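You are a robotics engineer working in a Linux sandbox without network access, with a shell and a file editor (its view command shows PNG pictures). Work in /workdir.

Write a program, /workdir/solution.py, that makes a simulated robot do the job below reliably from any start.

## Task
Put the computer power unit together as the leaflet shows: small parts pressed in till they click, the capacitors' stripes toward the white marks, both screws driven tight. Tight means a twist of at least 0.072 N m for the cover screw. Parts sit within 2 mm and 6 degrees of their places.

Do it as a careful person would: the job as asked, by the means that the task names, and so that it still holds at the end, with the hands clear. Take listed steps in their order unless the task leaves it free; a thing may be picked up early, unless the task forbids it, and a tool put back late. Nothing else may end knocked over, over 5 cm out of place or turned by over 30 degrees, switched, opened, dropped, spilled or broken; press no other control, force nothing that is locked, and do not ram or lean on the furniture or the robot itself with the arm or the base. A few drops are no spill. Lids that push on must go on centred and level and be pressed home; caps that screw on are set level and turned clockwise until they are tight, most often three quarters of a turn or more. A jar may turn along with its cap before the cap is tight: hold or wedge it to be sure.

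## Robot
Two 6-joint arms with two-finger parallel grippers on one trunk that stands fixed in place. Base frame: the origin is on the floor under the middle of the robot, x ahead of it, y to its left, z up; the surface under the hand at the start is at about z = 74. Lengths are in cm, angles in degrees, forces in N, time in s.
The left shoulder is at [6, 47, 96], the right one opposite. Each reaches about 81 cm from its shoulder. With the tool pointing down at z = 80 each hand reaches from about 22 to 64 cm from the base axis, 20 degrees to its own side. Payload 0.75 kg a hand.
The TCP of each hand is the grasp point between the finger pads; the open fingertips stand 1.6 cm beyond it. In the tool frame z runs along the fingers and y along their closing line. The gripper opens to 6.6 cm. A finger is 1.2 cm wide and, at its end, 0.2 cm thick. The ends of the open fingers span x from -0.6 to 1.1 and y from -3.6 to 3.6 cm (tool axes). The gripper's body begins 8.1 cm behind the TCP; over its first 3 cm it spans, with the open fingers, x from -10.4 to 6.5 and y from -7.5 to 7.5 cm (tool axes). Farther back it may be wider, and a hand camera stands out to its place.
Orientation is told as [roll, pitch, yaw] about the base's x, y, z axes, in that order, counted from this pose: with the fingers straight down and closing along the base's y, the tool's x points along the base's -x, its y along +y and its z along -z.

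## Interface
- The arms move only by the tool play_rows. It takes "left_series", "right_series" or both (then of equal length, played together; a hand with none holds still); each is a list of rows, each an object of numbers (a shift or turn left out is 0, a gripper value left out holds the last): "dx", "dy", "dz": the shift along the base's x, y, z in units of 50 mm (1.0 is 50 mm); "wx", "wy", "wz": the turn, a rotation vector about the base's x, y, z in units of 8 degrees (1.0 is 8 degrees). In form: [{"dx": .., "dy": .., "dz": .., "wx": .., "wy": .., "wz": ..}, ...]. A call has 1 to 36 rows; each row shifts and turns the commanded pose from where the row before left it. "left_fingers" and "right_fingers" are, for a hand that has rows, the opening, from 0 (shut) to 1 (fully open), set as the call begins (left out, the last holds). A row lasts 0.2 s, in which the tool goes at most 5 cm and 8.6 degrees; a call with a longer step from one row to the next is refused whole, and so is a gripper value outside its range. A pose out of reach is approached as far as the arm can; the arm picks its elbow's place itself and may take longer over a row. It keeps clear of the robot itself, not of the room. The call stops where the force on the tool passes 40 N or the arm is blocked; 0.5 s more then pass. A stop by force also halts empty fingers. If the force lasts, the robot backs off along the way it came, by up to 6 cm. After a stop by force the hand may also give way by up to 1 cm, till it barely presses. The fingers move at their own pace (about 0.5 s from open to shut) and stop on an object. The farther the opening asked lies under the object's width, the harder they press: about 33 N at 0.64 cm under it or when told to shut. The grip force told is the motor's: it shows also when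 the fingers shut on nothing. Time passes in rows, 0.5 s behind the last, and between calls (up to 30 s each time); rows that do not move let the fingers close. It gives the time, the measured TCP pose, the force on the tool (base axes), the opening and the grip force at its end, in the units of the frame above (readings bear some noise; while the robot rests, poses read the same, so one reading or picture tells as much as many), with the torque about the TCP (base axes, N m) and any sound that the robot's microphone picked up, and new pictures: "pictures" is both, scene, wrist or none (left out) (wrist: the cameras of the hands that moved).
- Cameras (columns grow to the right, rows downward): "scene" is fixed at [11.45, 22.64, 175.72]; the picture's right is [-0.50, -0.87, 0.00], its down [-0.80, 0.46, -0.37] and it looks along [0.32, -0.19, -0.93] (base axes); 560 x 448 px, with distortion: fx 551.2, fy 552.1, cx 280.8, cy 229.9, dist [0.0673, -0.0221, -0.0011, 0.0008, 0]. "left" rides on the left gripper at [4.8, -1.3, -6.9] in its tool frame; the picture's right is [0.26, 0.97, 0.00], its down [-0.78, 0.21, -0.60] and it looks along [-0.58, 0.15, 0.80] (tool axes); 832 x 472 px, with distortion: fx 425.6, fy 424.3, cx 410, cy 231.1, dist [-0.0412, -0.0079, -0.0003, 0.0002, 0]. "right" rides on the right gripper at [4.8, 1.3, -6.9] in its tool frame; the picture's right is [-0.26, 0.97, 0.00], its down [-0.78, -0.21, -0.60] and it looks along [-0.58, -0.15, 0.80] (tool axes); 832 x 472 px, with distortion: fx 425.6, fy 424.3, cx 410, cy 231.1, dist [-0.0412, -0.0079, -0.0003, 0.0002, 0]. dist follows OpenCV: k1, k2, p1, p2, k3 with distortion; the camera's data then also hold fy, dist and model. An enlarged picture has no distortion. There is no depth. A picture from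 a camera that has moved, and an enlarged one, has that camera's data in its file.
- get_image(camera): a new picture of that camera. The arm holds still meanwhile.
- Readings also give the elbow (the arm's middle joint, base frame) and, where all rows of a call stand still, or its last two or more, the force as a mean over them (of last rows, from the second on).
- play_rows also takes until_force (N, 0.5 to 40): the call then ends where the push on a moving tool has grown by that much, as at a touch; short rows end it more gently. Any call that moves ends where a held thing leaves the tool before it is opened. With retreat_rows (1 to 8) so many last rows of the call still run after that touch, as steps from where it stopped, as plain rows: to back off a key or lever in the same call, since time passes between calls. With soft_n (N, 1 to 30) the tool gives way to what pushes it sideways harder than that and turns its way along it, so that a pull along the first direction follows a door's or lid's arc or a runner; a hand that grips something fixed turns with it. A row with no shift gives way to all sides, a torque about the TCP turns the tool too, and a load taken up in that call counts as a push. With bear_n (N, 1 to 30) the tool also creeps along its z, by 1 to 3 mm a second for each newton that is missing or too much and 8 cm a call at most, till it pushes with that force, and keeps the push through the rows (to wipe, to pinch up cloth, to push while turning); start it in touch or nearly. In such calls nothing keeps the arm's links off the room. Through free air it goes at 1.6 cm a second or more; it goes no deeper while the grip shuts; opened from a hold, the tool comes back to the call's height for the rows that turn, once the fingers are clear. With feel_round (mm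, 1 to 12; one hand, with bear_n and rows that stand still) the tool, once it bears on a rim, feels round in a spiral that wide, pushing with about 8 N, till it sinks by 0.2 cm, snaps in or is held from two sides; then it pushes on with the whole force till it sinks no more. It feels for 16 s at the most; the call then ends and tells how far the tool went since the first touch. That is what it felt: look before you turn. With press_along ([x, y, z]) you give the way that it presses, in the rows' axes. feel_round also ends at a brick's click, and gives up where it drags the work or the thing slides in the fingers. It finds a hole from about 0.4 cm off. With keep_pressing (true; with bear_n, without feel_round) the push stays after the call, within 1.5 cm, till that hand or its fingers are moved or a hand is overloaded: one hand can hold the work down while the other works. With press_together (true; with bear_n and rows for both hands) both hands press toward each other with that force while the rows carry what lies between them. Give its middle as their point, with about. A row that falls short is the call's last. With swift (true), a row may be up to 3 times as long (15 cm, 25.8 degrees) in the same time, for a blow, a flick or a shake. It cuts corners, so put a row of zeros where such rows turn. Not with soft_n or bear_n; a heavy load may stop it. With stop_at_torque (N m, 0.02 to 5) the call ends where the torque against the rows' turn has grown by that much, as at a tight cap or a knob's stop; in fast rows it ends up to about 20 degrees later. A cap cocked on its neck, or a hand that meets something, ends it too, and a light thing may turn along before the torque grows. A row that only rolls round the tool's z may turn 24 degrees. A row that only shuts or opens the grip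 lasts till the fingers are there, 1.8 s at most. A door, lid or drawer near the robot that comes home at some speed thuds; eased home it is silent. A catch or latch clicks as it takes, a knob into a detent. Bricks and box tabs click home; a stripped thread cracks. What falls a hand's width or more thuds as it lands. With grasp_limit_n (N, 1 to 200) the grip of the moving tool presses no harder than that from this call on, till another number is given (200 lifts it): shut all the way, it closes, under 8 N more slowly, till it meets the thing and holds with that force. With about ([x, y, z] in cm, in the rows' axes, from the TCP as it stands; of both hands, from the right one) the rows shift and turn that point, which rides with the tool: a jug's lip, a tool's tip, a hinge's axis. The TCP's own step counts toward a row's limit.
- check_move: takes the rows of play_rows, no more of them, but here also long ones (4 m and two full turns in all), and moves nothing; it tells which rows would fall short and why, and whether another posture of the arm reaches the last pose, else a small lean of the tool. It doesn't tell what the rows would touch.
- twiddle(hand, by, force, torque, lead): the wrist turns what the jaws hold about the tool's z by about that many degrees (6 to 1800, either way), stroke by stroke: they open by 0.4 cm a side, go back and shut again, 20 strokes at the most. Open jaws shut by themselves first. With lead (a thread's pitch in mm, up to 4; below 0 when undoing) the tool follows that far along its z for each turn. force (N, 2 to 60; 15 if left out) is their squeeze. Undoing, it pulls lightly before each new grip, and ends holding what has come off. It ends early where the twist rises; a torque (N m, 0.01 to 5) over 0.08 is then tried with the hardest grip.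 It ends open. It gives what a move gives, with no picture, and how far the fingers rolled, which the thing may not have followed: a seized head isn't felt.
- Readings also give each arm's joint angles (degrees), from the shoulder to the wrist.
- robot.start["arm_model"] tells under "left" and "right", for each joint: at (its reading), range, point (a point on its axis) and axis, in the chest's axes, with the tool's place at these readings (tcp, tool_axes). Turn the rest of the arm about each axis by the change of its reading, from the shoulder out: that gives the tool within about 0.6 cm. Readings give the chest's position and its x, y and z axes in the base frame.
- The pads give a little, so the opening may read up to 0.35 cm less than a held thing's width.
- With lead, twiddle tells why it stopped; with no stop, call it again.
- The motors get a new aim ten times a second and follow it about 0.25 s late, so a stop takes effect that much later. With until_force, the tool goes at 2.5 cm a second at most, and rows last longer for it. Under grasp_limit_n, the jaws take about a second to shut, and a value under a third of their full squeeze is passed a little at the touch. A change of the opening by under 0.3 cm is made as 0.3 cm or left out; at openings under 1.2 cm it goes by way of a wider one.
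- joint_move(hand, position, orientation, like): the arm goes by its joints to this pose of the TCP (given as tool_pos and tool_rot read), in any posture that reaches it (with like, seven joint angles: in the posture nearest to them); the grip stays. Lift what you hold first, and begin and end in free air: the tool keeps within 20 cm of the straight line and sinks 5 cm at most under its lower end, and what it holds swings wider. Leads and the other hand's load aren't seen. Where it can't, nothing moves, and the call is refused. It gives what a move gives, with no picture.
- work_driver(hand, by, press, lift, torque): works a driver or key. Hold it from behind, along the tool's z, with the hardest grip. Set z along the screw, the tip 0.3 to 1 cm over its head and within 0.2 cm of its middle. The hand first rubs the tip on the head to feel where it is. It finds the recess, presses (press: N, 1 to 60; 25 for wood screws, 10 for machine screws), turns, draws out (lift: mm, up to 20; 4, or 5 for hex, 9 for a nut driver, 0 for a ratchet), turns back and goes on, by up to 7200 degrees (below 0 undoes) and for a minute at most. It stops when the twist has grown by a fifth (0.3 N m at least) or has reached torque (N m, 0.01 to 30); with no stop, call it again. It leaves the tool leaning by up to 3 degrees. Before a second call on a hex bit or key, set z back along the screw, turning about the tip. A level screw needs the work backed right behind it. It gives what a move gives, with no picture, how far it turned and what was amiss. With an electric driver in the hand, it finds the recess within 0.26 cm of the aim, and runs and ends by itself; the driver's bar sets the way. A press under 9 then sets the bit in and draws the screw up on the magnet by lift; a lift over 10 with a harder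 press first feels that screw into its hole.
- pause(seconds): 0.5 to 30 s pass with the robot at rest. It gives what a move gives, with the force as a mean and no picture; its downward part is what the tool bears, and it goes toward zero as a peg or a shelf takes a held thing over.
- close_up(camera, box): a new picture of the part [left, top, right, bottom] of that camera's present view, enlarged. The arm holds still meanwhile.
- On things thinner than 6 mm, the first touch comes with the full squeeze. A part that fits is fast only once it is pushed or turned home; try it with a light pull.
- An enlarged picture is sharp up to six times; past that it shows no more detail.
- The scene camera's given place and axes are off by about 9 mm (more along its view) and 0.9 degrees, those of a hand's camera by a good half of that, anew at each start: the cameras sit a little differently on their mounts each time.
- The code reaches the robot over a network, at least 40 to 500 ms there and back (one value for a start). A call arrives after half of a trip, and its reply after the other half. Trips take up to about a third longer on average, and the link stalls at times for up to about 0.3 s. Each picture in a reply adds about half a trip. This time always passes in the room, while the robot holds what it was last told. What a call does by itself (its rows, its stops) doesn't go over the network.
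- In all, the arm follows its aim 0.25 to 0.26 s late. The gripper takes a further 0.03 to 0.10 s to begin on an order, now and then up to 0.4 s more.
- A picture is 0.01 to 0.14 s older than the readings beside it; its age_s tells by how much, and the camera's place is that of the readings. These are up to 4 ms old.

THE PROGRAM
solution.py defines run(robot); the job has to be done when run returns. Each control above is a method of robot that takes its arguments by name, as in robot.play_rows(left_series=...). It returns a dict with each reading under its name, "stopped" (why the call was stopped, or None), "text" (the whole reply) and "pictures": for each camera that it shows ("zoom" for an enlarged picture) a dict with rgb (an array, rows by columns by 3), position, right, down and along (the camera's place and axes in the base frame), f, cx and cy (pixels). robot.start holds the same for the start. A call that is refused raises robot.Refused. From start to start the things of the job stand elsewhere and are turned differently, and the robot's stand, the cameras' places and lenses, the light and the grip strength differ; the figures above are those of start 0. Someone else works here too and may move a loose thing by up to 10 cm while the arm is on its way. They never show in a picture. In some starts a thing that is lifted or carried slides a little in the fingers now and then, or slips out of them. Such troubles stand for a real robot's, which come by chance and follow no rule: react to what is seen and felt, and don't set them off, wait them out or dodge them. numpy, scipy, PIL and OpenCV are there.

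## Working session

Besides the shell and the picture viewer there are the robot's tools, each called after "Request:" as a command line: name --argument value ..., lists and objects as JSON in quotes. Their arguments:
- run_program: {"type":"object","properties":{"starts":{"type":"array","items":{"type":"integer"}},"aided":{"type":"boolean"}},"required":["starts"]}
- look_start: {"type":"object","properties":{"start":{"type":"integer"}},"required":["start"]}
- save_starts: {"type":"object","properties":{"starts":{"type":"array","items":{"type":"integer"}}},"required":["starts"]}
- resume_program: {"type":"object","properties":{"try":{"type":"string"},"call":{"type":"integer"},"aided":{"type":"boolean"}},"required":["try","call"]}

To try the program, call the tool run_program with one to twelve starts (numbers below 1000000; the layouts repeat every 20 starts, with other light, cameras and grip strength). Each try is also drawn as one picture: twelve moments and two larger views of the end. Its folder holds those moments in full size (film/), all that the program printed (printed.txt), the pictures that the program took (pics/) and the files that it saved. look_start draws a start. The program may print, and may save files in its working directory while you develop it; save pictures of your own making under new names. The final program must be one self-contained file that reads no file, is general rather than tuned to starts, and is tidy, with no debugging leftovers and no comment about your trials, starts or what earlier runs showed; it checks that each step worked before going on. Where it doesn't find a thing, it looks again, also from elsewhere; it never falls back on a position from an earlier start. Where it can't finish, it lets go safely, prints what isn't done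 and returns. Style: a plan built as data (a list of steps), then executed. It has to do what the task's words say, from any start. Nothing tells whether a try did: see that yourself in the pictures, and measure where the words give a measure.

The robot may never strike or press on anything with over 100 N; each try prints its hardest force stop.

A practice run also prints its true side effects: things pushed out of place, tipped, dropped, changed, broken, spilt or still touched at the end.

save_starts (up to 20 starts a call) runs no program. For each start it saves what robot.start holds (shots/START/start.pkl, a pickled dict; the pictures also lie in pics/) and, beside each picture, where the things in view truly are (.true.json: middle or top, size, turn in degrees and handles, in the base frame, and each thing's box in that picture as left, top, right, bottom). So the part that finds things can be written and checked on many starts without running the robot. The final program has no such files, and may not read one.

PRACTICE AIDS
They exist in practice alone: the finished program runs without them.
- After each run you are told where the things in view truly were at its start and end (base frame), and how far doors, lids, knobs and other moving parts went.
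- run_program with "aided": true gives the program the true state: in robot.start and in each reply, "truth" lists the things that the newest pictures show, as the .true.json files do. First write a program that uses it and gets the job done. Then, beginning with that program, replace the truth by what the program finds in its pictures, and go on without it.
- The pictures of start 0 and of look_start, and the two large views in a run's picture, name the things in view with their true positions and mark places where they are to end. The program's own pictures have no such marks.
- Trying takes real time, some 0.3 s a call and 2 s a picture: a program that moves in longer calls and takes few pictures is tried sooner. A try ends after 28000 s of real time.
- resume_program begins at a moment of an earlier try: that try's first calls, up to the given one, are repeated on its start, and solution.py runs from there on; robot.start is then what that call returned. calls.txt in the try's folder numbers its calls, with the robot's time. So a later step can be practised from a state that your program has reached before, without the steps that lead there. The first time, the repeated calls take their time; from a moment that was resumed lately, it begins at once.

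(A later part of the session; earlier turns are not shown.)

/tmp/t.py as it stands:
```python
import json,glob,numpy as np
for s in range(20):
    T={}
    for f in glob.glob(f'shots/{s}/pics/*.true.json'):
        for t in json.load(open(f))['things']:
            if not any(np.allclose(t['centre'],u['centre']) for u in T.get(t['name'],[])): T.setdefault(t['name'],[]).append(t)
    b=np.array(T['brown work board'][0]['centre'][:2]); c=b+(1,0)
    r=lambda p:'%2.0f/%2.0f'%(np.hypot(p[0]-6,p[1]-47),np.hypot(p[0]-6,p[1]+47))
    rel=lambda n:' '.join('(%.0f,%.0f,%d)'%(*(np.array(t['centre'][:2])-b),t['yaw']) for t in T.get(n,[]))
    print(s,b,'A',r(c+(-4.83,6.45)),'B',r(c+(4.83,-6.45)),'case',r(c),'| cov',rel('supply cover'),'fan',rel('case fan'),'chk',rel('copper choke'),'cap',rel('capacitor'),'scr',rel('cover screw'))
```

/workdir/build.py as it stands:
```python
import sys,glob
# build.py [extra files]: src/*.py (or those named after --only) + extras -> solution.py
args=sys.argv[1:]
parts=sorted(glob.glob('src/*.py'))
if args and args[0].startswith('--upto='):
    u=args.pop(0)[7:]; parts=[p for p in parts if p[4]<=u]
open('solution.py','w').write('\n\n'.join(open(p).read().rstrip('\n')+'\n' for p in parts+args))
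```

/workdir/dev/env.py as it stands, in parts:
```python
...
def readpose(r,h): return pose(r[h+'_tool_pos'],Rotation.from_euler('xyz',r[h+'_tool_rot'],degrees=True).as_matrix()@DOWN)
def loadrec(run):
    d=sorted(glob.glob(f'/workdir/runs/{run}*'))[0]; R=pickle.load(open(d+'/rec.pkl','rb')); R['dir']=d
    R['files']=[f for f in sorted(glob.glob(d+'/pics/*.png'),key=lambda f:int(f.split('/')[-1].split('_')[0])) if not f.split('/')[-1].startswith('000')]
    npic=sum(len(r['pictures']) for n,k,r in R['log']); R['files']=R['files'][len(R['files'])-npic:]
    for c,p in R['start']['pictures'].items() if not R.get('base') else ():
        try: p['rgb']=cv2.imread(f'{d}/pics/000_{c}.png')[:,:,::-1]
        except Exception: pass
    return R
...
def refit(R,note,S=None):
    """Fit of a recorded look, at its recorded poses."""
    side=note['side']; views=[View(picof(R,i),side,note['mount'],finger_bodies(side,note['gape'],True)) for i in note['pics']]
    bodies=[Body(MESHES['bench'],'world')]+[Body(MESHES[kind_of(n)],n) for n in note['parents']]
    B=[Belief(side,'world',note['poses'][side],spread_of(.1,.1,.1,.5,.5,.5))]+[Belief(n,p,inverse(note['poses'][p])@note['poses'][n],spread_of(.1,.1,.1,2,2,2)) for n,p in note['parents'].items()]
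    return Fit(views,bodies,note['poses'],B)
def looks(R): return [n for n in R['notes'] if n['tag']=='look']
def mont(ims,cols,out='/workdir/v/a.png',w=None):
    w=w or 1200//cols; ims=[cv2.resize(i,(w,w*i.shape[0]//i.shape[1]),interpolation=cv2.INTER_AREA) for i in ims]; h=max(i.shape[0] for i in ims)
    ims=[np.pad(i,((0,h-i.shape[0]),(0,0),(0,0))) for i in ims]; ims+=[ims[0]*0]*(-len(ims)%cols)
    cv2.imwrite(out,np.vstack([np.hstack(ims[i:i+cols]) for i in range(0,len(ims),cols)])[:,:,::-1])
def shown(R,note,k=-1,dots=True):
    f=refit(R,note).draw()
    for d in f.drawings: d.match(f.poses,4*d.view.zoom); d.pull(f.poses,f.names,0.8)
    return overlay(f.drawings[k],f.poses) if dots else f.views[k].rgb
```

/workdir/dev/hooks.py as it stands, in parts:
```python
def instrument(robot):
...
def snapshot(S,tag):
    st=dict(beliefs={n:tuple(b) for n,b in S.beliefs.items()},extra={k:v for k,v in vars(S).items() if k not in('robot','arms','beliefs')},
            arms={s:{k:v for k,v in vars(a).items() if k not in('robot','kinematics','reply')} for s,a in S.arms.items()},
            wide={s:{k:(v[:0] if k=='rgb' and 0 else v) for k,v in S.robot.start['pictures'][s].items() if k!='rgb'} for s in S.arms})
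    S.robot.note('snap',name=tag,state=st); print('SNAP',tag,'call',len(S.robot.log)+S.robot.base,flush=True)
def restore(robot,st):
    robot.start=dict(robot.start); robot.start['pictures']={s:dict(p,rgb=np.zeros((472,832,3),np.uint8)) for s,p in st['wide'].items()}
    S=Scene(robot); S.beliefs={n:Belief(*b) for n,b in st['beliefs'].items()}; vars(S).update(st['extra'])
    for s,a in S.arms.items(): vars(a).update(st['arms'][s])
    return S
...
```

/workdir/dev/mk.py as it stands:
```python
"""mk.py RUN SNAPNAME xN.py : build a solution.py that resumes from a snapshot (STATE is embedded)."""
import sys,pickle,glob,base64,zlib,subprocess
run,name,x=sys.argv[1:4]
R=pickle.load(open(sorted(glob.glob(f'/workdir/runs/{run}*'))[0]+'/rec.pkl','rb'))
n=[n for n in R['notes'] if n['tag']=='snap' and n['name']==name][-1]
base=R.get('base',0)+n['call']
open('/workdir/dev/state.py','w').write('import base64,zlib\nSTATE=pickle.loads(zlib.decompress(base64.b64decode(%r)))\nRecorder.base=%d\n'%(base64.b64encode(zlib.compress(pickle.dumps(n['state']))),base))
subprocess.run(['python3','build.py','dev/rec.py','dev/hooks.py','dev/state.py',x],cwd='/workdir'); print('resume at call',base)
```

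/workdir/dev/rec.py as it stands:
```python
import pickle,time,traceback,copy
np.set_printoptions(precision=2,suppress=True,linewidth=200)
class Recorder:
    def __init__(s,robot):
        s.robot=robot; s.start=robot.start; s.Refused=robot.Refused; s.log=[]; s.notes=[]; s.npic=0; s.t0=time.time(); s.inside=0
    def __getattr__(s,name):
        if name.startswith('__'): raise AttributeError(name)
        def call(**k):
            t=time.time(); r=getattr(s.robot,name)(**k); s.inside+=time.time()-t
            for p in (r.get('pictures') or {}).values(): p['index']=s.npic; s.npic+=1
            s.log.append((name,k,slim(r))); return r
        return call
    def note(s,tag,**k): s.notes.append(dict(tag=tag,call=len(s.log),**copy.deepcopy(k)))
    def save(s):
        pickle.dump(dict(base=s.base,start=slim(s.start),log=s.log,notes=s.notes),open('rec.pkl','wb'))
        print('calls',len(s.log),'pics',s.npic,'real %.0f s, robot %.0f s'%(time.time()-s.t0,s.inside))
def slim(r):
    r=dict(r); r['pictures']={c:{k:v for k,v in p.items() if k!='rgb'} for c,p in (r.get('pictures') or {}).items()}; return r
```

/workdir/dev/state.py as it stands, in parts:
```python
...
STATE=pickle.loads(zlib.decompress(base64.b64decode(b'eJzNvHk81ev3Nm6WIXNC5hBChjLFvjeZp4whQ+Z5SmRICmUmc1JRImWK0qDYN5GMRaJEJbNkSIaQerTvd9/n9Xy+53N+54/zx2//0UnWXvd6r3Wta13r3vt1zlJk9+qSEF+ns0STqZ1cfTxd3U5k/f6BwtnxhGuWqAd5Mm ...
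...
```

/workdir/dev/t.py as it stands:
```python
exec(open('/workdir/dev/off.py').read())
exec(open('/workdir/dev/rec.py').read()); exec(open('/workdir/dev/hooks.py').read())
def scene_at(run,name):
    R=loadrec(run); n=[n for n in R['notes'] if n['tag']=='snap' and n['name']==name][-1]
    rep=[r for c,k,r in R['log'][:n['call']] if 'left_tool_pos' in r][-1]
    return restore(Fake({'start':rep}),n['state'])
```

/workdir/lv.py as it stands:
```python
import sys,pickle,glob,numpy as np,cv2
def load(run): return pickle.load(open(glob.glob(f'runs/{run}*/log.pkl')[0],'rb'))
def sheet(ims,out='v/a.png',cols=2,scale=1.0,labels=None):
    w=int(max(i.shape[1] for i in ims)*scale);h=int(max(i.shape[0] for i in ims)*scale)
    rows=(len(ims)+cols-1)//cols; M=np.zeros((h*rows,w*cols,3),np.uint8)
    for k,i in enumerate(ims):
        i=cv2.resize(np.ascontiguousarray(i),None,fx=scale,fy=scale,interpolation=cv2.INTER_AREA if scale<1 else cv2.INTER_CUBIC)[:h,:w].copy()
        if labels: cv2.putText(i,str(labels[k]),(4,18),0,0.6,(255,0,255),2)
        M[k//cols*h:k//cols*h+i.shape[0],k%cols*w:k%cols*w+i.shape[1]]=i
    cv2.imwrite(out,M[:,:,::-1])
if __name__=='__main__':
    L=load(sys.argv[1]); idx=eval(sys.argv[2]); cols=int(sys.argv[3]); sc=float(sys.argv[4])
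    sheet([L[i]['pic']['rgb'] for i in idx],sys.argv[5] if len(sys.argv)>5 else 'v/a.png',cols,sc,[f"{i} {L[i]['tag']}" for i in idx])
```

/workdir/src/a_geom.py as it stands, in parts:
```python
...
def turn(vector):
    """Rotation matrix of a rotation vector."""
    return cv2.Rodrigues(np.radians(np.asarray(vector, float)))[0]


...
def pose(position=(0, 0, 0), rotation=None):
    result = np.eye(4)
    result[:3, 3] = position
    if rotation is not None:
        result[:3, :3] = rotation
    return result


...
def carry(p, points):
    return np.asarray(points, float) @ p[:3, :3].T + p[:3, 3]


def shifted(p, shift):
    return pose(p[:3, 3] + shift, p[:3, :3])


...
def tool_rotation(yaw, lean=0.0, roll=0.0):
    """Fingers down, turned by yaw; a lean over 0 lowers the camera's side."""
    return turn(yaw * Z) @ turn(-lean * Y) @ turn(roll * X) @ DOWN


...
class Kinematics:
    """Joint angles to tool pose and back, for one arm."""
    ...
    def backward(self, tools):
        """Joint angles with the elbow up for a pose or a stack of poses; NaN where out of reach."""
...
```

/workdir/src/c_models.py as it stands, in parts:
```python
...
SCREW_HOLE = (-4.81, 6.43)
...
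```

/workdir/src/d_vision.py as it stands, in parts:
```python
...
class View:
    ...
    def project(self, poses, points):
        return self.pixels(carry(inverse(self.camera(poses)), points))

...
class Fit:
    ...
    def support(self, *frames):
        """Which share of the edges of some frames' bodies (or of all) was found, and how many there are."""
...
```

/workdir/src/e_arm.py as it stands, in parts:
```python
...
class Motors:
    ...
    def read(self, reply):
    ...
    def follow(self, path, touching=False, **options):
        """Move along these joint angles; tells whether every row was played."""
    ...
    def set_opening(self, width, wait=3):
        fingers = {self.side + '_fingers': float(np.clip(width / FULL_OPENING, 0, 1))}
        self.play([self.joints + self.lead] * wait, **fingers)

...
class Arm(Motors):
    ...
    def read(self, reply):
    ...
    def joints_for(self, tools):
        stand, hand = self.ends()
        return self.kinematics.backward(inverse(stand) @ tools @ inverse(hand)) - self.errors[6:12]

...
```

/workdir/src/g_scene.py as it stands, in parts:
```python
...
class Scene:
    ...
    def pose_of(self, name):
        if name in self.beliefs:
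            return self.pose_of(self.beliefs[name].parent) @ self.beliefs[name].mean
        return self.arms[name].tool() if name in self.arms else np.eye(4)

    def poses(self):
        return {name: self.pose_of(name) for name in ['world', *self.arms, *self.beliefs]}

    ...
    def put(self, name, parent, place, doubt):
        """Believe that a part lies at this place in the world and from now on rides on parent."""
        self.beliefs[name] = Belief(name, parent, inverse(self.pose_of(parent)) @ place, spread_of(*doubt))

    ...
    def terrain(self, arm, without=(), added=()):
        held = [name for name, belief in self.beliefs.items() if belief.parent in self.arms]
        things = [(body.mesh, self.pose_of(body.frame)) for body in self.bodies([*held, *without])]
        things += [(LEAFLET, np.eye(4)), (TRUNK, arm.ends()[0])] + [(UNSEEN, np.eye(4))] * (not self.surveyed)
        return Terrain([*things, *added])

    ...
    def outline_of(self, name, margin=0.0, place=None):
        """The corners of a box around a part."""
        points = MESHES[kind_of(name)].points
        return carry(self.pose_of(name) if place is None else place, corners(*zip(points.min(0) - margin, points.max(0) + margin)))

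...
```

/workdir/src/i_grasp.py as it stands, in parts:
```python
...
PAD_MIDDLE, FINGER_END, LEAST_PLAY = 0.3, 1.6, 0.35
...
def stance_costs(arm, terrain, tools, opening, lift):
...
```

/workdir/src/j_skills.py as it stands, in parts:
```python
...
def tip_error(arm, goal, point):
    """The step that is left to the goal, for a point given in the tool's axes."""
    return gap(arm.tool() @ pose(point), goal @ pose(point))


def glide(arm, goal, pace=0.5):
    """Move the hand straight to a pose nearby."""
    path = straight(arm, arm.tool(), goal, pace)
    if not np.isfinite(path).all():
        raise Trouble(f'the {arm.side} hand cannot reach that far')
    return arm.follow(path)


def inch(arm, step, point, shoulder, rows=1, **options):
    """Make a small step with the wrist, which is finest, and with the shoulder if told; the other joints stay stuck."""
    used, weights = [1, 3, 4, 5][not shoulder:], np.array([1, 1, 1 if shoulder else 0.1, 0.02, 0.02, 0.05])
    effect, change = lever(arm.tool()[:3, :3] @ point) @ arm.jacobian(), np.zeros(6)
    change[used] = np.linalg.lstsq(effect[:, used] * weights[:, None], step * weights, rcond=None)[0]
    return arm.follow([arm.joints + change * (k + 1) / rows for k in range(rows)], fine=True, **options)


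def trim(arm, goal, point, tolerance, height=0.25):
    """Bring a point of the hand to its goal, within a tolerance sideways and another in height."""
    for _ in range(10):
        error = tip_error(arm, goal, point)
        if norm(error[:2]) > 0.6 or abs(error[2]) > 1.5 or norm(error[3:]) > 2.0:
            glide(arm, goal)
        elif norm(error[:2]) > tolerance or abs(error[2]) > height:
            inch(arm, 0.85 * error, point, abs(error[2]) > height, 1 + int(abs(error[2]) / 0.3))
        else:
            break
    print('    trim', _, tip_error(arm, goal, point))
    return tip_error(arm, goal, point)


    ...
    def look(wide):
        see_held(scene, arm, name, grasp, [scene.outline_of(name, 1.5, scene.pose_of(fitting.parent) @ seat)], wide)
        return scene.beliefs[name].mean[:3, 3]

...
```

View /workdir/v/a.png

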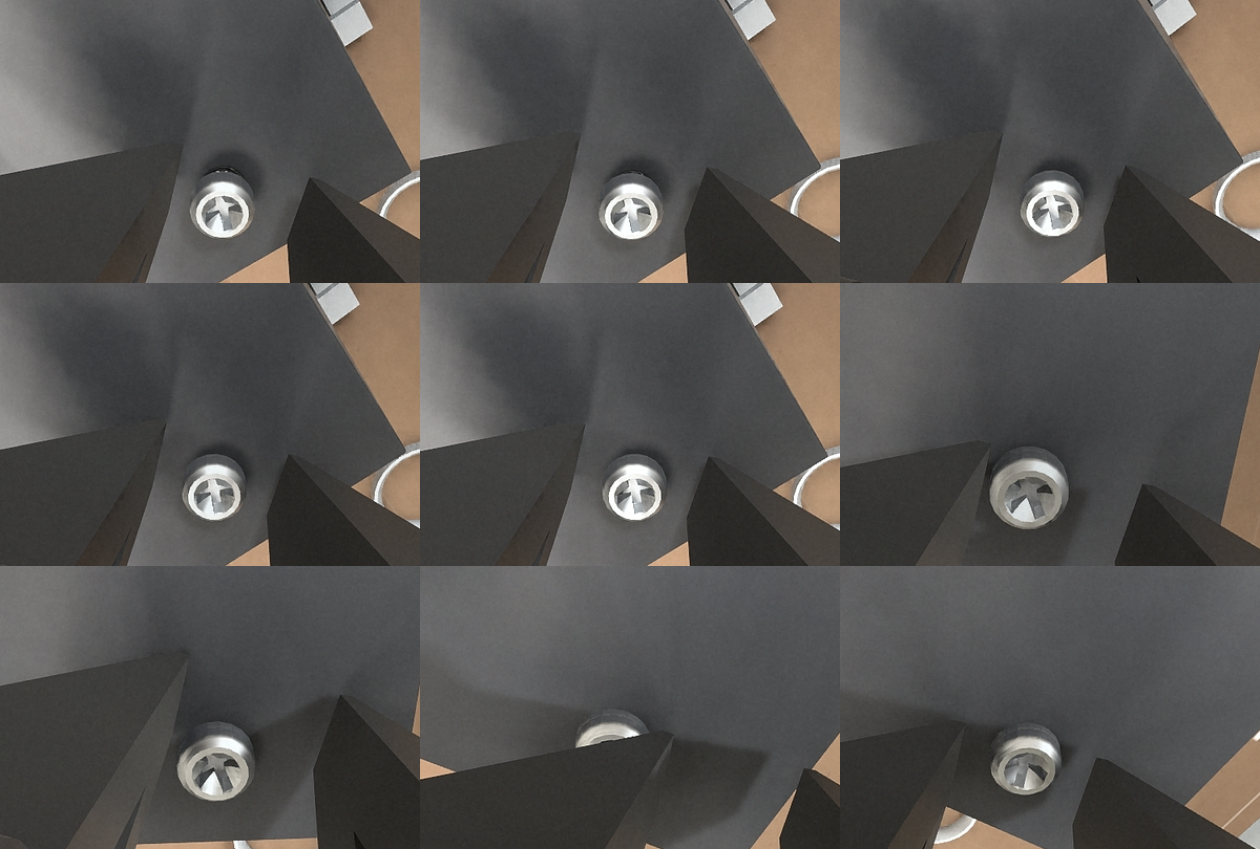

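```bash
cd /workdir && export OMP_NUM_THREADS=1 OPENBLAS_NUM_THREADS=1 && python3 -c "
exec(open('dev/env.py').read())
R=loadrec('027'); last=None
for i,(n,k,r) in enumerate(R['log'][:75]):
    if n!='play_rows': continue
    P=readpose(r,'left'); rows=k['left_series']; w=sum(x['wz'] for x in rows)*8
    q=Kinematics((6,47,96),-1).backward(P)
    M=np.array(r['left_moment']); F=np.array(r['left_force'])
    if abs(w)>30 or 'left_fingers' in k: print(i,'%.0f'%w,'open %.2f'%r['left_gripper_width'],'Mz %.2f'%(M@P[:3,2]),M,F,P[:3,3],q[3:], r.get('left_mean moment',''))
print([k for k in R['log'][2][2]])
"
```

```text
0 90 open 2.01 Mz 0.09 [-0.09 -0.04 -0.09] [ 0.5 -0.2 -2.7] [38.57 11.71 85.91] [-1.5  67.05 91.58] 
1 0 open 0.75 Mz 0.06 [-0.1  -0.06 -0.06] [ 0.3  0.  -1.1] [38.58 11.64 85.98] [-1.5  67.09 91.73] 
2 -61 open 0.75 Mz -0.07 [0.16 0.   0.07] [ 3.4 -4.  -0.2] [38.61 11.63 85.95] [-1.44 66.76 31.55] 
3 -60 open 0.75 Mz -0.06 [0.19 0.02 0.06] [ 4.2 -4.  -0.6] [38.63 11.64 85.94] [ -1.02  66.67 -29.  ] 
4 -61 open 0.75 Mz -0.12 [-0.23 -0.18  0.12] [-6.9  7.1 -1.6] [38.63 11.65 85.94] [ -0.65  66.74 -89.4 ] 
5 0 open 1.73 Mz -0.05 [0.07 0.11 0.05] [ 4.1 -5.4  0.2] [38.7  11.58 85.89] [ -0.65  66.36 -89.4 ] 
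6 180 open 1.73 Mz 0.12 [-0.09 -0.1  -0.12] [-4.3  7.  -2.1] [38.56 11.76 86.03] [-1.74 67.27 90.64] 
15 0 open 0.75 Mz -0.10 [-0.16  0.    0.1 ] [ 2.4 -1.8  0.2] [38.61 11.63 85.8 ] [-1.63 66.97 90.62] 
16 -60 open 0.75 Mz -0.10 [-0.1  -0.28  0.09] [ 1.7 -0.2 -0.4] [38.61 11.69 85.8 ] [-0.95 67.06 29.81] 
17 -61 open 0.75 Mz -0.17 [-0.19 -0.11  0.17] [-4.6  5.2  0.1] [38.65 11.68 85.83] [ -0.82  68.52 -30.81] 
18 -61 open 0.75 Mz -0.19 [-0.09  0.    0.19] [-1.3  2.7 -1.5] [38.69 11.66 85.84] [ -1.25  68.95 -91.09] 
19 0 open 1.73 Mz -0.08 [-0.16 -0.03  0.08] [-5.1  5.7 -2.8] [38.58 11.79 85.92] [ -1.37  69.7  -91.1 ] 
20 180 open 1.73 Mz 0.09 [-0.12 -0.05 -0.09] [ 6.  -5.8 -4.1] [38.69 11.65 85.81] [-1.47 67.11 88.2 ] 
23 0 open 0.75 Mz 0.07 [-0.01  0.11 -0.07] [ 5.1 -4.  -0.4] [38.66 11.67 85.85] [-1.46 67.28 88.7 ] 
24 -60 open 0.75 Mz -0.13 [-0.22 -0.18  0.13] [-1.6  2.9 -0.5] [38.65 11.65 85.84] [-1.13 67.1  28.45] 
25 -60 open 0.75 Mz -0.15 [-0.35 -0.26  0.15] [-6.   6.8 -4.1] [38.65 11.6  85.86] [ -0.86  67.76 -31.92] 
26 -60 open 0.75 Mz -0.14 [-0.29 -0.28  0.13] [-5.1  3.5 -3. ] [38.62 11.6  85.87] [ -1.29  68.37 -92.15] 
27 0 open 1.73 Mz -0.01 [0.07 0.08 0.01] [ 4.3 -4.5 -0.4] [38.66 11.56 85.84] [ -1.28  68.11 -92.16] 
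28 180 open 1.73 Mz 0.07 [-0.06  0.06 -0.07] [ 2.8 -1.8 -2.6] [38.63 11.55 85.88] [-1.27 67.4  87.47] 
33 0 open 0.75 Mz -0.09 [-0.21 -0.06  0.09] [ 3.3 -2.8  0.3] [38.64 11.65 85.71] [-1.62 67.31 87.26] 
34 -60 open 0.75 Mz -0.09 [-0.18 -0.38  0.08] [-5.8  7.4 -1.8] [38.63 11.67 85.72] [-0.64 67.3  26.56] 
35 -61 open 0.75 Mz -0.13 [-0.32 -0.23  0.13] [-6.9  8.7 -3.5] [38.64 11.66 85.73] [ -0.53  69.07 -33.9 ] 
36 -60 open 0.75 Mz -0.17 [-0.36 -0.22  0.17] [-6.8  8.  -3.1] [38.65 11.63 85.73] [ -1.33  70.04 -93.77] 
37 0 open 1.73 Mz -0.01 [0.12 0.11 0.01] [ 5.1 -4.6 -0.1] [38.72 11.55 85.73] [ -1.31  69.75 -93.79] 
38 180 open 1.73 Mz 0.12 [-0.06 -0.08 -0.12] [ 5.9 -6.2 -4. ] [38.74 11.62 85.68] [-1.65 67.2  86.02] 
41 0 open 0.75 Mz 0.06 [ 0.09  0.12 -0.06] [ 6.8 -6.2  0.3] [38.69 11.65 85.71] [-1.74 67.32 86.62] 
42 -60 open 0.75 Mz -0.09 [-0.23 -0.34  0.08] [-3.4  5.9 -2.9] [38.67 11.65 85.71] [-0.56 66.94 25.88] 
43 -61 open 0.75 Mz -0.20 [-0.32 -0.26  0.2 ] [-4.4  3.7 -3.7] [38.65 11.61 85.72] [ -0.43  68.86 -34.54] 
44 -60 open 0.75 Mz -0.14 [-0.31 -0.2   0.14] [-4.7  6.6 -3.5] [38.59 11.6  85.73] [ -1.23  69.72 -94.17] 
45 0 open 1.73 Mz -0.01 [0.09 0.08 0.01] [ 4.1 -4.7 -1. ] [38.62 11.57 85.71] [ -1.33  69.59 -94.1 ] 
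46 181 open 1.73 Mz 0.06 [ 0.01  0.1  -0.06] [ 5.8 -5.4 -1.3] [38.66 11.61 85.64] [-1.43 67.1  85.93] 
49 0 open 0.75 Mz 0.08 [ 0.02  0.15 -0.07] [ 4.6 -4.3 -0.5] [38.63 11.62 85.67] [-1.54 67.09 86.04] 
50 -60 open 0.75 Mz -0.09 [-0.2  -0.33  0.08] [-4.4  5.3 -3.3] [38.62 11.65 85.67] [-0.7  67.1  25.94] 
51 -60 open 0.75 Mz -0.21 [-0.35 -0.26  0.21] [-7.4  7.9 -2.7] [38.64 11.64 85.67] [ -0.47  68.88 -34.02] 
52 -60 open 0.75 Mz -0.16 [-0.4  -0.18  0.16] [-6.3  7.9 -3.9] [38.63 11.61 85.68] [ -1.49  69.52 -93.11] 
53 0 open 1.73 Mz -0.01 [0.16 0.07 0.01] [ 3.4 -4.5  0.6] [38.7  11.57 85.66] [ -1.59  69.3  -93.16] 
54 181 open 1.73 Mz 0.10 [-0.06  0.03 -0.1 ] [ 8.2 -6.8 -2.4] [38.69 11.7  85.61] [-1.5  66.72 87.09] 
57 0 open 0.75 Mz 0.07 [ 0.07  0.15 -0.06] [ 7.7 -6.3 -0.1] [38.67 11.69 85.63] [-1.6  66.74 87.3 ] 
58 -60 open 0.75 Mz -0.20 [-0.36 -0.28  0.2 ] [-5.2  5.8 -3.3] [38.68 11.65 85.65] [-0.62 66.95 27.32] 
59 -60 open 0.75 Mz -0.14 [-0.34 -0.27  0.14] [-4.9  7.  -4.5] [38.65 11.62 85.65] [ -0.28  68.31 -33.07] 
60 -60 open 0.75 Mz -0.14 [-0.35 -0.18  0.14] [-4.7  5.8 -3.9] [38.61 11.61 85.68] [ -1.36  70.13 -92.4 ] 
61 0 open 1.73 Mz -0.02 [0.09 0.08 0.02] [ 3.8 -4.1  0. ] [38.65 11.57 85.65] [ -1.46  69.86 -92.42] 
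62 181 open 1.73 Mz 0.11 [ 0.03  0.14 -0.11] [ 11.1 -10.6  -2.8] [38.7  11.68 85.66] [-1.79 66.55 88.43] 
65 0 open 0.75 Mz 0.00 [0.27 0.04 0.  ] [ 9.2 -9.2 -0.5] [38.67 11.68 85.67] [-1.79 66.39 88.46] 
66 -60 open 0.75 Mz -0.14 [-0.26 -0.34  0.13] [-1.4  2.5 -2.5] [38.67 11.65 85.67] [-0.62 66.32 27.94] 
67 -60 open 0.75 Mz -0.18 [-0.35 -0.2   0.18] [-3.9  3.7 -2.6] [38.66 11.63 85.68] [ -0.18  68.24 -32.07] 
68 -60 open 0.00 Mz 0.12 [ 0.09  0.07 -0.12] [ 4.2 -4.2  0.3] [38.57 11.83 85.93] [ -0.66  70.07 -52.85] 
69 0 open 1.70 Mz -0.04 [-0.06 -0.15  0.03] [-0.2 -0.3 -1.6] [38.56 11.85 85.93] [ -0.65  70.04 -52.76] 
70 180 open 1.70 Mz 0.12 [ 0.04  0.13 -0.11] [-2.6  3.1  1.1] [38.5  11.86 86.12] [ -0.71  72.13 126.96] 
['stopped', 'text', 'time', 'left_tool_pos', 'left_tool_rot', 'left_force', 'left_moment', 'left_gripper_width', 'left_finger_force', 'left_joint angles', 'left_elbow', 'right_tool_pos', 'right_tool_rot', 'right_force', 'right_moment', 'right_gripper_width', 'right_finger_force', 'right_joint angles', 'right_elbow', "left joints allow a turn about the tool's z of", 'chest position', 'chest axes', 'stops so far', 'pictures']
```

```bash
cd /workdir && export OMP_NUM_THREADS=1 OPENBLAS_NUM_THREADS=1
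cat > dev/x15.py <<'EOF'
def extra(a): return [l for l in a.reply['text'].split('\n') if not l.startswith(('left','right','time','chest','stops so'))]
def run(robot):
    robot=Recorder(robot); instrument(robot)
    try:
        S=restore(robot,STATE); name='screw 1'; a=S.arms['left']
        def height(): return S.beliefs[name].mean[2,3]+1.18-7.76
        def see(wide=False):
            S.put(name,'cover',S.pose_of(name),(.03,.03,.06,1,1,1))
            f=S.look(a,S.outline_of(name,1.0),wide)
            print('  gap %.2f'%height(),np.array(f.support(name)),S.beliefs[name].mean[:3,3])
        pad=np.array([PAD_MIDDLE,0,FINGER_END])
        def goal(yaw,dz):
            R=tool_rotation(-47+yaw); p=carry(S.pose_of('cover'),(*S.beliefs[name].mean[:2,3],7.76+dz)); return pose(p-R@pad,R)
        def swing(y0,y1,dz,**k):
            n=int(abs(y1-y0)/7.4)+1
            return a.follow(a.joints_for(np.array([goal(y,dz) for y in np.linspace(y0,y1,n+1)[1:]])),**k)
        glide(a,goal(0,0.5)); swing(0,90,0.5)
        for k in range(17):
            t=a.reply['time']; see(); trim(a,goal(90,0.3),pad,0.1,0.3)
            inch(a,tip_error(a,goal(90,-0.2),pad),pad,True,2,touching=True); e=tip_error(a,goal(90,0),pad)
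            a.set_opening(0,4); out='%d open %.2f'%(k,a.opening)+str(e[:3])
            for y in (90,30,-30):
                ok=swing(y,y-60,-0.1,touching=True); out+=' | M %.2f'%(a.reply['left_moment'][2])+str(extra(a) or '')
                if not ok: break
            print(out,tip_error(a,goal(y-60,0),pad),a.force,'%.2f'%a.opening,'%.0f s'%(a.reply['time']-t))
            a.set_opening(2.0,3); swing(y-60,90,0.4)
            if k==9: snapshot(S,'nearly')
        see(); snapshot(S,'turned')
    except Exception: traceback.print_exc(); snapshot(S,'error')
    robot.save()
EOF
sed -i "s/^    print('    trim', _, tip_error(arm, goal, point))/    if _ > 5: print('    trim', _, tip_error(arm, goal, point))/" src/j_skills.py
python3 dev/mk.py 026 around dev/x15.py
```

```text
resume at call 600
```

Request:
resume_program --try "026_start0" --call 600

```text
start 0: the program ran to its end; ended at 1636 s after 154 calls; force stops 0; side effects: none; picture: runs/028_start0/film.png
truly, at the start (base frame, cm): supply board middle [48.5, 22.6, 78.6], turned -90.0 degrees; case fan middle [35.4, 37.4, 79.2], turned 164.0 degrees; supply cover middle [47.4, -17.9, 79.8], turned 69.0 degrees; ceramic fuse middle [31.0, 22.5, 76.3], turned -90.0 degrees; copper choke middle [43.6, 37.6, 75.8], turned -58.0 degrees; control card middle [31.0, 32.0, 77.8], turned -90.0 degrees; capacitor middle [32.5, -3.2, 76.3], turned 76.0 degrees; capacitor middle [52.4, 41.1, 76.3], turned -55.0 degrees; cover screw middle [37.7, -4.1, 75.5], turned -167.0 degrees; cover screw middle [35.2, -19.8, 75.5], turned 155.0 degrees; cross screwdriver middle [33.8, -25.9, 85.4], turned -115.0 degrees; steel supply case middle [43.5, 5.4, 79.3], turned -90.0 degrees; brown work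 board middle [42.5, 5.5, 78.3], turned -90.0 degrees; power unit leaflet middle [72.1, 3.7, 87.3], turned -86.0 degrees
truly, at the end (base frame, cm): supply cover middle [43.4, 5.5, 80.5], turned 90.0 degrees; cover screw middle [37.7, -4.1, 75.5], turned -167.0 degrees; cover screw middle [38.7, 11.9, 83.3], turned 10.0 degrees; steel supply case middle [43.5, 5.4, 79.3], turned -90.0 degrees; brown work board middle [42.5, 5.5, 78.3], turned -90.0 degrees; power unit leaflet middle [72.1, 3.7, 87.3], turned -86.0 degrees; cross screwdriver middle [33.8, -25.9, 85.4], turned -115.0 degrees
6.8  2.2] 0.78 15 s
  gap 0.43 [ 0.85 35.7 ] [ 4.8  -6.42  7.01]
3 open 0.78[ 0.11  0.01 -0.07] | M 0.12 | M 0.18 | M 0.18 [-0.12 -0.16 -0.09 -1.03  0.27  0.13] [ 8.2 -6.6  2.9] 0.78 13 s
  gap 0.43 [ 0.85 35.  ] [ 4.81 -6.42  7.01]
4 open 0.78[-0.01 -0.01 -0.07] | M 0.10 | M 0.14 | M 0.18 [-0.11 -0.14 -0.1  -1.09  0.36  1.13] [ 3.2 -2.2  1.6] 0.78 15 s
  gap 0.42 [ 0.85 37.1 ] [ 4.81 -6.41  7.  ]
5 open 0.78[-0.02  0.03 -0.12] | M 0.10 | M 0.21 | M 0.19 [-0.12 -0.12 -0.12 -0.69  0.05 -0.57] [ 4.1 -0.2  2.2] 0.78 15 s
  gap 0.40 [ 0.84 37.1 ] [ 4.81 -6.4   6.98]
6 open 0.78[-0.    0.08 -0.1 ] | M 0.11 | M 0.14 | M 0.19 [-0.13 -0.18 -0.1  -0.68  0.34  0.14] [ 4.7 -2.3 -1.1] 0.78 16 s
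  gap 0.36 [ 0.85 37.1 ] [ 4.84 -6.39  6.94]
7 open 0.78[-0.1   0.12 -0.13] | M 0.10 | M 0.13 | M 0.14 [-0.15 -0.08 -0.12 -1.16  0.3   1.44] [ 6.2 -5.9 -1.3] 0.78 18 s
  gap 0.36 [ 0.85 38.5 ] [ 4.84 -6.39  6.94]
8 open 0.78[ 0.02  0.   -0.1 ] | M 0.09 | M 0.19 | M 0.20 [-0.17 -0.15 -0.13 -0.68  0.06  0.35] [ 9.3 -7.4  1.1] 0.78 15 s
  gap 0.34 [ 0.78 37.8 ] [ 4.82 -6.37  6.92]
9 open 0.78[-0.03 -0.04 -0.1 ] | M 0.14 | M 0.19 | M 0.24 [ 0.12  0.12 -0.13 -1.26  0.06  0.25] [ 3.3 -2.3 -1.5] 0.78 13 s
SNAP nearly call 693
  gap 0.32 [ 0.83 37.8 ] [ 4.82 -6.36  6.9 ]
10 open 0.78[ 0.13 -0.11 -0.1 ] | M 0.15 | M 0.20 | M 0.22 [ 0.12  0.09 -0.12 -0.98  0.2   0.15] [ 7.6 -7.7  1.8] 0.78 13 s
  gap 0.32 [ 0.79 37.1 ] [ 4.82 -6.36  6.9 ]
11 open 0.78[-0.01  0.1  -0.09] | M 0.14 | M 0.21 | M 0.25 [ 0.07  0.07 -0.12 -0.56 -0.37 -0.35] [ 7.  -6.3  3. ] 0.78 14 s
  gap 0.31 [ 0.8 37.8] [ 4.81 -6.36  6.89]
12 open 0.78[ 0.01 -0.12 -0.13] | M 0.20 | M 0.19 | M 0.22 [ 0.16  0.1  -0.13 -0.41 -0.22  0.35] [ 4.6 -5.4  2.1] 0.78 16 s
  gap 0.30 [ 0.79 37.1 ] [ 4.82 -6.36  6.88]
13 open 0.78[-0.05  0.03 -0.13] | M 0.13 | M 0.23 | M 0.12 [ 0.06  0.04 -0.15 -0.83  0.35  0.65] [ 8.4 -8.8  1.4] 0.78 13 s
  gap 0.30 [ 0.83 37.8 ] [ 4.81 -6.36  6.88]
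14 open 0.78[ 0.02  0.04 -0.13] | M 0.18 | M 0.28 | M 0.22 [ 0.13  0.1  -0.16 -0.9   0.28  0.76] [ 6.6 -7.7  0.5] 0.78 16 s
  gap 0.29 [ 0.8 37.1] [ 4.82 -6.36  6.87]
15 open 0.78[ 0.07 -0.1  -0.11] | M 0.18 | M 0.24 | M 0.15 [ 0.15  0.15 -0.15 -0.83  0.2   0.56] [ 5.2 -6.4  2.9] 0.78 13 s
  gap 0.29 [ 0.8 37.8] [ 4.81 -6.36  6.87]
16 open 0.78[ 0.06 -0.04 -0.09] | M 0.17 | M 0.20 | M 0.18 [ 0.16  0.12 -0.12 -0.83  0.2   0.46] [ 2.9 -2.9  0.8] 0.78 13 s
  gap 0.28 [ 0.8 37.8] [ 4.81 -6.36  6.86]
SNAP turned call 754
calls 154 pics 18 real 678 s, robot 672 s
```

```bash
cd /workdir && export OMP_NUM_THREADS=1 OPENBLAS_NUM_THREADS=1 && rm -f v/a.png && python3 -c "
exec(open('dev/env.py').read())
R=loadrec('028'); L=looks(R); print(len(L))
ims=[]
for n in L:
    f=refit(R,n); v=f.views[-1]; c=v.project(f.poses,carry(f.poses['screw 1'],(0,0,1.3))).astype(int)
    ims.append(v.rgb[c[1]-70:c[1]+70,c[0]-70:c[0]+70])
mont(ims,6,w=210); cv2.imwrite('v/b.png',np.hstack([shown(R,L[0]),shown(R,L[-1])])[:,:,::-1])
"
```

```text
18
```

View /workdir/v/a.png

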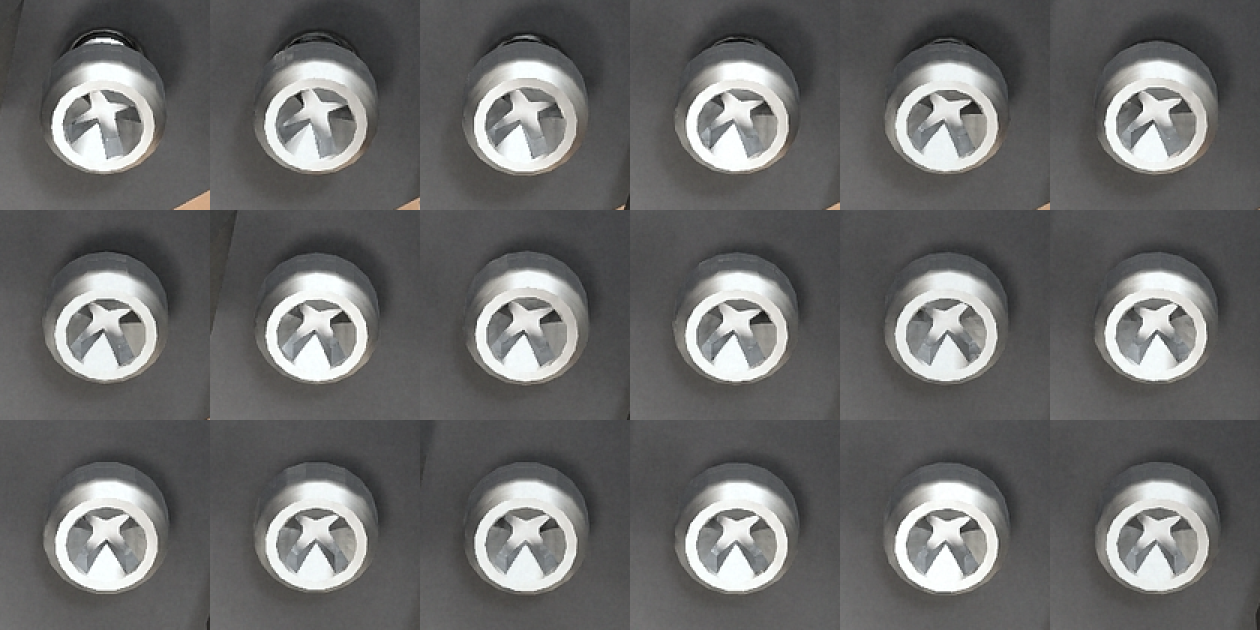

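View /workdir/v/b.png

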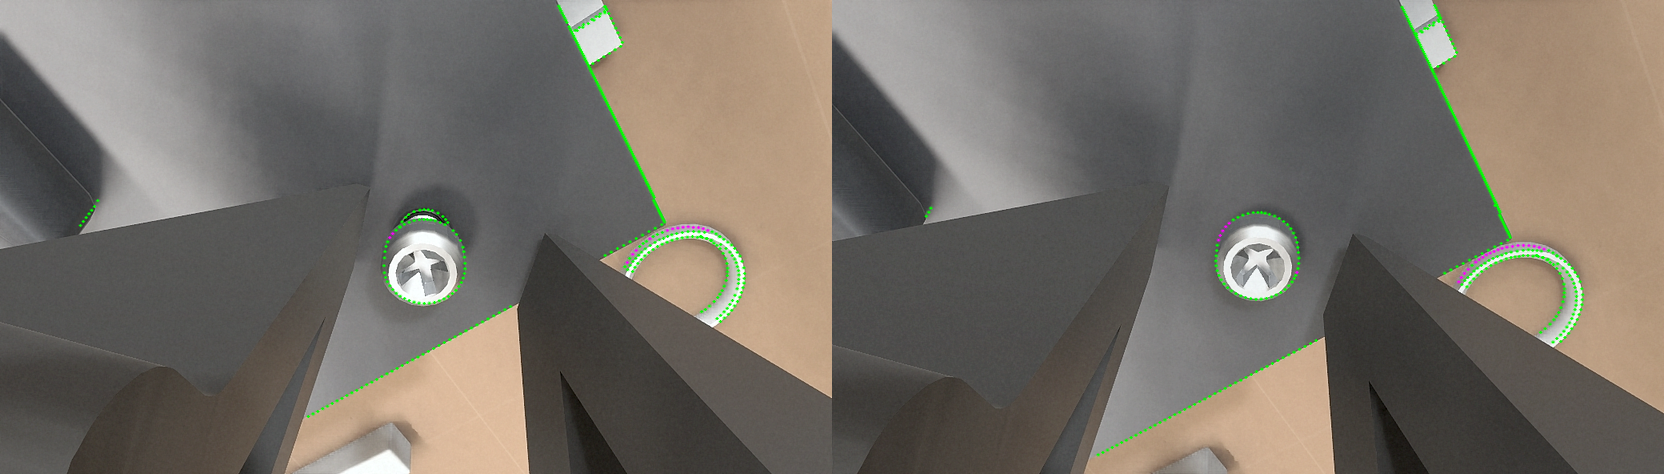

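```bash
cd /workdir && export OMP_NUM_THREADS=1 OPENBLAS_NUM_THREADS=1 && cat > dev/x16.py <<'EOF'
def extra(a): return [l[:70] for l in a.reply['text'].split('\n') if not l.startswith(('left','right','time','chest','stops so'))]
def run(robot):
    robot=Recorder(robot); instrument(robot)
    try:
        S=restore(robot,STATE); name='screw 1'; a=S.arms['left']
        pad=np.array([PAD_MIDDLE,0,FINGER_END])
        def goal(yaw,dz):
            R=tool_rotation(-47+yaw); p=carry(S.pose_of('cover'),(*S.beliefs[name].mean[:2,3],7.76+dz)); return pose(p-R@pad,R)
        def swing(y0,y1,dz,**k):
            n=int(abs(y1-y0)/7.4)+1
            return a.follow(a.joints_for(np.array([goal(y,dz) for y in np.linspace(y0,y1,n+1)[1:]])),**k)
        def roll(by,**k):
            z=a.reading[:3,2]; n=int(abs(by)/7.4)+1
            a.read(robot.play_rows(left_series=[dict(zip(('wx','wy','wz'),(z*by/n/8).tolist()))]*n,**k))
            return -np.array(a.reply['left_moment'])@a.reading[:3,2]
        swing(90,30,0.4); trim(a,goal(30,0.3),pad,0.07,0.3); trim(a,goal(30,0.16),pad,0.1,0.04); print(tip_error(a,goal(30,0),pad))
        for rep in range(2):
            print('free cw ',np.array([roll(6) for k in range(10)])); print('free ccw',np.array([roll(-20) for k in range(3)]))
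            a.set_opening(0,4); print('grip cw ',np.array([roll(6) for k in range(10)]),a.opening); a.set_opening(2.0,3); roll(-60)
        for T in (0.02,0.04,0.06,0.08,0.1,0.13):
            j=a.joints[5]; m=roll(60,stop_at_torque=T); d=j-a.joints[5]; out='T %.2f free %.0f M %.2f'%(T,d,m); roll(-d)
            a.set_opening(0,4); j=a.joints[5]; m=roll(60,stop_at_torque=T); d=j-a.joints[5]; print(out,'grip %.0f M %.2f'%(d,m),extra(a),a.opening,tip_error(a,goal(30,0),pad)[:3]); a.set_opening(2.0,3); roll(-d)
    except Exception: traceback.print_exc(); snapshot(S,'error')
    robot.save()
EOF
python3 dev/mk.py 028 turned dev/x16.py
```

```text
resume at call 754
```

Request:
resume_program --try "028_start0" --call 754

```text
start 0: the program ran to its end; ended at 1809 s after 91 calls; force stops 0; side effects: none; picture: runs/029_start0/film.png
truly, at the start (base frame, cm): supply board middle [48.5, 22.6, 78.6], turned -90.0 degrees; case fan middle [35.4, 37.4, 79.2], turned 164.0 degrees; supply cover middle [47.4, -17.9, 79.8], turned 69.0 degrees; ceramic fuse middle [31.0, 22.5, 76.3], turned -90.0 degrees; copper choke middle [43.6, 37.6, 75.8], turned -58.0 degrees; control card middle [31.0, 32.0, 77.8], turned -90.0 degrees; capacitor middle [32.5, -3.2, 76.3], turned 76.0 degrees; capacitor middle [52.4, 41.1, 76.3], turned -55.0 degrees; cover screw middle [37.7, -4.1, 75.5], turned -167.0 degrees; cover screw middle [35.2, -19.8, 75.5], turned 155.0 degrees; cross screwdriver middle [33.8, -25.9, 85.4], turned -115.0 degrees; steel supply case middle [43.5, 5.4, 79.3], turned -90.0 degrees; brown work board middle [42.5, 5.5, 78.3], turned -90.0 degrees; power unit leaflet middle [72.1, 3.7, 87.3], turned -86.0 degrees
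truly, at the end (base frame, cm): supply cover middle [43.4, 5.5, 80.5], turned 90.0 degrees; cover screw middle [37.7, -4.1, 75.5], turned -167.0 degrees; cover screw middle [38.7, 11.9, 83.3], turned 8.0 degrees; steel supply case middle [43.5, 5.4, 79.3], turned -90.0 degrees; brown work board middle [42.5, 5.5, 78.3], turned -90.0 degrees; power unit leaflet middle [72.1, 3.7, 87.3], turned -86.0 degrees; cross screwdriver middle [33.8, -25.9, 85.4], turned -115.0 degrees
[ 0.01  0.04 -0.17  0.18 -0.07  0.16]
free cw  [0.06 0.05 0.05 0.07 0.08 0.14 0.09 0.13 0.1  0.06]
free ccw [-0.05 -0.09 -0.12]
grip cw  [0.21 0.24 0.14 0.14 0.14 0.12 0.19 0.21 0.19 0.18] 0.78
free cw  [0.14 0.06 0.1  0.13 0.1  0.12 0.12 0.09 0.17 0.08]
free ccw [-0.13 -0.06 -0.08]
grip cw  [0.23 0.25 0.19 0.14 0.15 0.14 0.24 0.18 0.2  0.19] 0.75
T 0.02 free 60 M 0.14 grip 3 M -0.18 ['stopped in row 3 (left hand): the torque grew by the amount asked; the'] 0.75 [ 0.04 -0.08 -0.22]
T 0.04 free 60 M 0.09 grip 31 M -0.33 ['stopped in row 6 (left hand): the torque grew by the amount asked; the'] 0.71 [ 0.12 -0.22 -0.51]
T 0.06 free 60 M 0.12 grip 60 M 0.09 [] 0.0 [ 0.16 -0.32 -0.75]
T 0.08 free 60 M 0.07 grip 60 M 0.09 [] 0.0 [ 0.35 -0.42 -0.74]
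T 0.10 free 60 M 0.13 grip 60 M 0.10 [] 0.0 [ 0.23 -0.31 -0.73]
T 0.13 free 60 M 0.14 grip 60 M 0.08 [] 0.0 [ 0.33 -0.4  -0.77]
calls 91 pics 0 real 164 s, robot 164 s
```

```bash
cd /workdir && export OMP_NUM_THREADS=1 OPENBLAS_NUM_THREADS=1
cat > src/k_screws.py <<'EOF'
# ---------------------------------------------------------------- screws

SPINS = np.array([pose(rotation=turn(yaw * Z)) for yaw in range(0, 360, 5)])
COVER_TOP, HEAD_TOP = 7.76, 1.56


def best_sweep(arm, terrain, centre, hold, span, opening):
    """The cost and first heading of the handiest clockwise stroke about an upright axis, for a tool pose on that axis."""
    tools = pose(centre) @ SPINS @ hold
    joints, cost = arm.joints_for(tools), stance_costs(arm, terrain, tools, opening, 1.0)
    with np.errstate(invalid='ignore'):
        jump = np.abs(joints - np.roll(joints, 1, 0)).max(1)
        cost = np.where(jump < 20, cost + (jump / 12)**2, np.inf)
    total = np.mean([np.roll(cost, k) for k in range(span // 5 + 1)], 0)
    return total.min(), 5.0 * np.argmin(total)


def driver_hold(lean):
    return pose((0, 0, 16.3), tool_rotation(0, -lean)) @ pose(-0.2 * X)
EOF
cat > dev/t1.py <<'EOF'
exec(open('dev/t.py').read())
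S=scene_at('028','turned'); a=S.arms['right']; W0=np.array([42.5,5.5,0]); st=a.stand.copy()
for W in ((42.5,5.5),(47.5,.5),(37.5,10.5),(32.5,10.5),(32.5,5.5),(37.5,.5)):
  a.stand=shifted(st,W0-(*W,0)); T=S.terrain(a); out=str(W)
  for lean in (45,55,60,65,75):
    out+='\n  %d:'%lean
    for sg in (1,-1):
        c=carry(S.pose_of('case'),(sg*SCREW_HOLE[0],sg*SCREW_HOLE[1],8.6))
        out+='  '+'AB'[sg<0]+' '.join('%.1f@%d'%best_sweep(a,T,c,driver_hold(lean),sp,3.4) for sp in (50,70,100,120))
    out+='  pick %.1f@%d'%best_sweep(a,T,S.pose_of('driver')[:3,3],driver_hold(lean),0,5.5)
  print(out)
EOF
python3 dev/t1.py
```

```text
(42.5, 5.5)
  45:  Ainf@0 inf@0 inf@0 inf@0  B0.5@285 inf@0 inf@0 inf@0  pick 0.1@125
  55:  Ainf@0 inf@0 inf@0 inf@0  B0.6@220 inf@0 inf@0 inf@0  pick 0.2@125
  60:  Ainf@0 inf@0 inf@0 inf@0  B0.6@215 inf@0 inf@0 inf@0  pick 0.2@115
  65:  Ainf@0 inf@0 inf@0 inf@0  B0.6@290 inf@0 inf@0 inf@0  pick 0.1@340
  75:  Ainf@0 inf@0 inf@0 inf@0  B0.8@295 inf@0 inf@0 inf@0  pick 0.2@110
(47.5, 0.5)
  45:  Ainf@0 inf@0 inf@0 inf@0  B0.5@215 inf@0 inf@0 inf@0  pick 0.2@125
  55:  Ainf@0 inf@0 inf@0 inf@0  B0.6@210 inf@0 inf@0 inf@0  pick 0.2@125
  60:  Ainf@0 inf@0 inf@0 inf@0  B0.6@210 inf@0 inf@0 inf@0  pick 0.2@115
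  65:  Ainf@0 inf@0 inf@0 inf@0  B0.6@285 inf@0 inf@0 inf@0  pick 0.2@325
  75:  Ainf@0 inf@0 inf@0 inf@0  B0.9@205 inf@0 inf@0 inf@0  pick 0.2@315
(37.5, 10.5)
  45:  Ainf@0 inf@0 inf@0 inf@0  B0.5@290 inf@0 inf@0 inf@0  pick 0.1@125
  55:  Ainf@0 inf@0 inf@0 inf@0  B0.6@225 inf@0 inf@0 inf@0  pick 0.1@125
  60:  Ainf@0 inf@0 inf@0 inf@0  B0.6@225 inf@0 inf@0 inf@0  pick 0.1@115
  65:  Ainf@0 inf@0 inf@0 inf@0  B0.6@295 inf@0 inf@0 inf@0  pick 0.1@350
  75:  Ainf@0 inf@0 inf@0 inf@0  B0.9@220 inf@0 inf@0 inf@0  pick 0.2@340
(32.5, 10.5)
  45:  Ainf@0 inf@0 inf@0 inf@0  B0.4@225 inf@0 inf@0 inf@0  pick 0.1@125
  55:  Ainf@0 inf@0 inf@0 inf@0  B0.4@225 inf@0 inf@0 inf@0  pick 0.1@125
  60:  Ainf@0 inf@0 inf@0 inf@0  B0.5@305 inf@0 inf@0 inf@0  pick 0.1@115
  65:  Ainf@0 inf@0 inf@0 inf@0  B0.6@305 inf@0 inf@0 inf@0  pick 0.1@0
  75:  Ainf@0 inf@0 inf@0 inf@0  B0.7@220 1.3@235 inf@0 inf@0  pick 0.2@350
(32.5, 5.5)
  45:  A0.5@305 inf@0 inf@0 inf@0  B0.3@215 0.4@225 inf@0 inf@0  pick 0.1@125
  55:  A0.6@240 inf@0 inf@0 inf@0  B0.4@215 0.5@225 inf@0 inf@0  pick 0.1@125
  60:  A0.6@240 inf@0 inf@0 inf@0  B0.4@215 0.5@320 inf@0 inf@0  pick 0.1@115
  65:  A0.6@310 inf@0 inf@0 inf@0  B0.5@210 0.6@320 inf@0 inf@0  pick 0.1@5
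  75:  A0.8@235 inf@0 inf@0 inf@0  B0.6@210 0.8@220 inf@0 inf@0  pick 0.1@350
(37.5, 0.5)
  45:  A0.4@230 inf@0 inf@0 inf@0  B0.3@205 0.4@215 inf@0 inf@0  pick 0.1@125
  55:  A0.5@230 inf@0 inf@0 inf@0  B0.4@205 0.5@215 inf@0 inf@0  pick 0.1@125
  60:  A0.5@310 inf@0 inf@0 inf@0  B0.4@205 0.5@310 inf@0 inf@0  pick 0.1@115
  65:  A0.6@310 inf@0 inf@0 inf@0  B0.5@205 0.6@315 inf@0 inf@0  pick 0.1@345
  75:  A0.7@225 1.3@240 inf@0 inf@0  B0.6@200 0.8@215 inf@0 inf@0  pick 0.1@335
```

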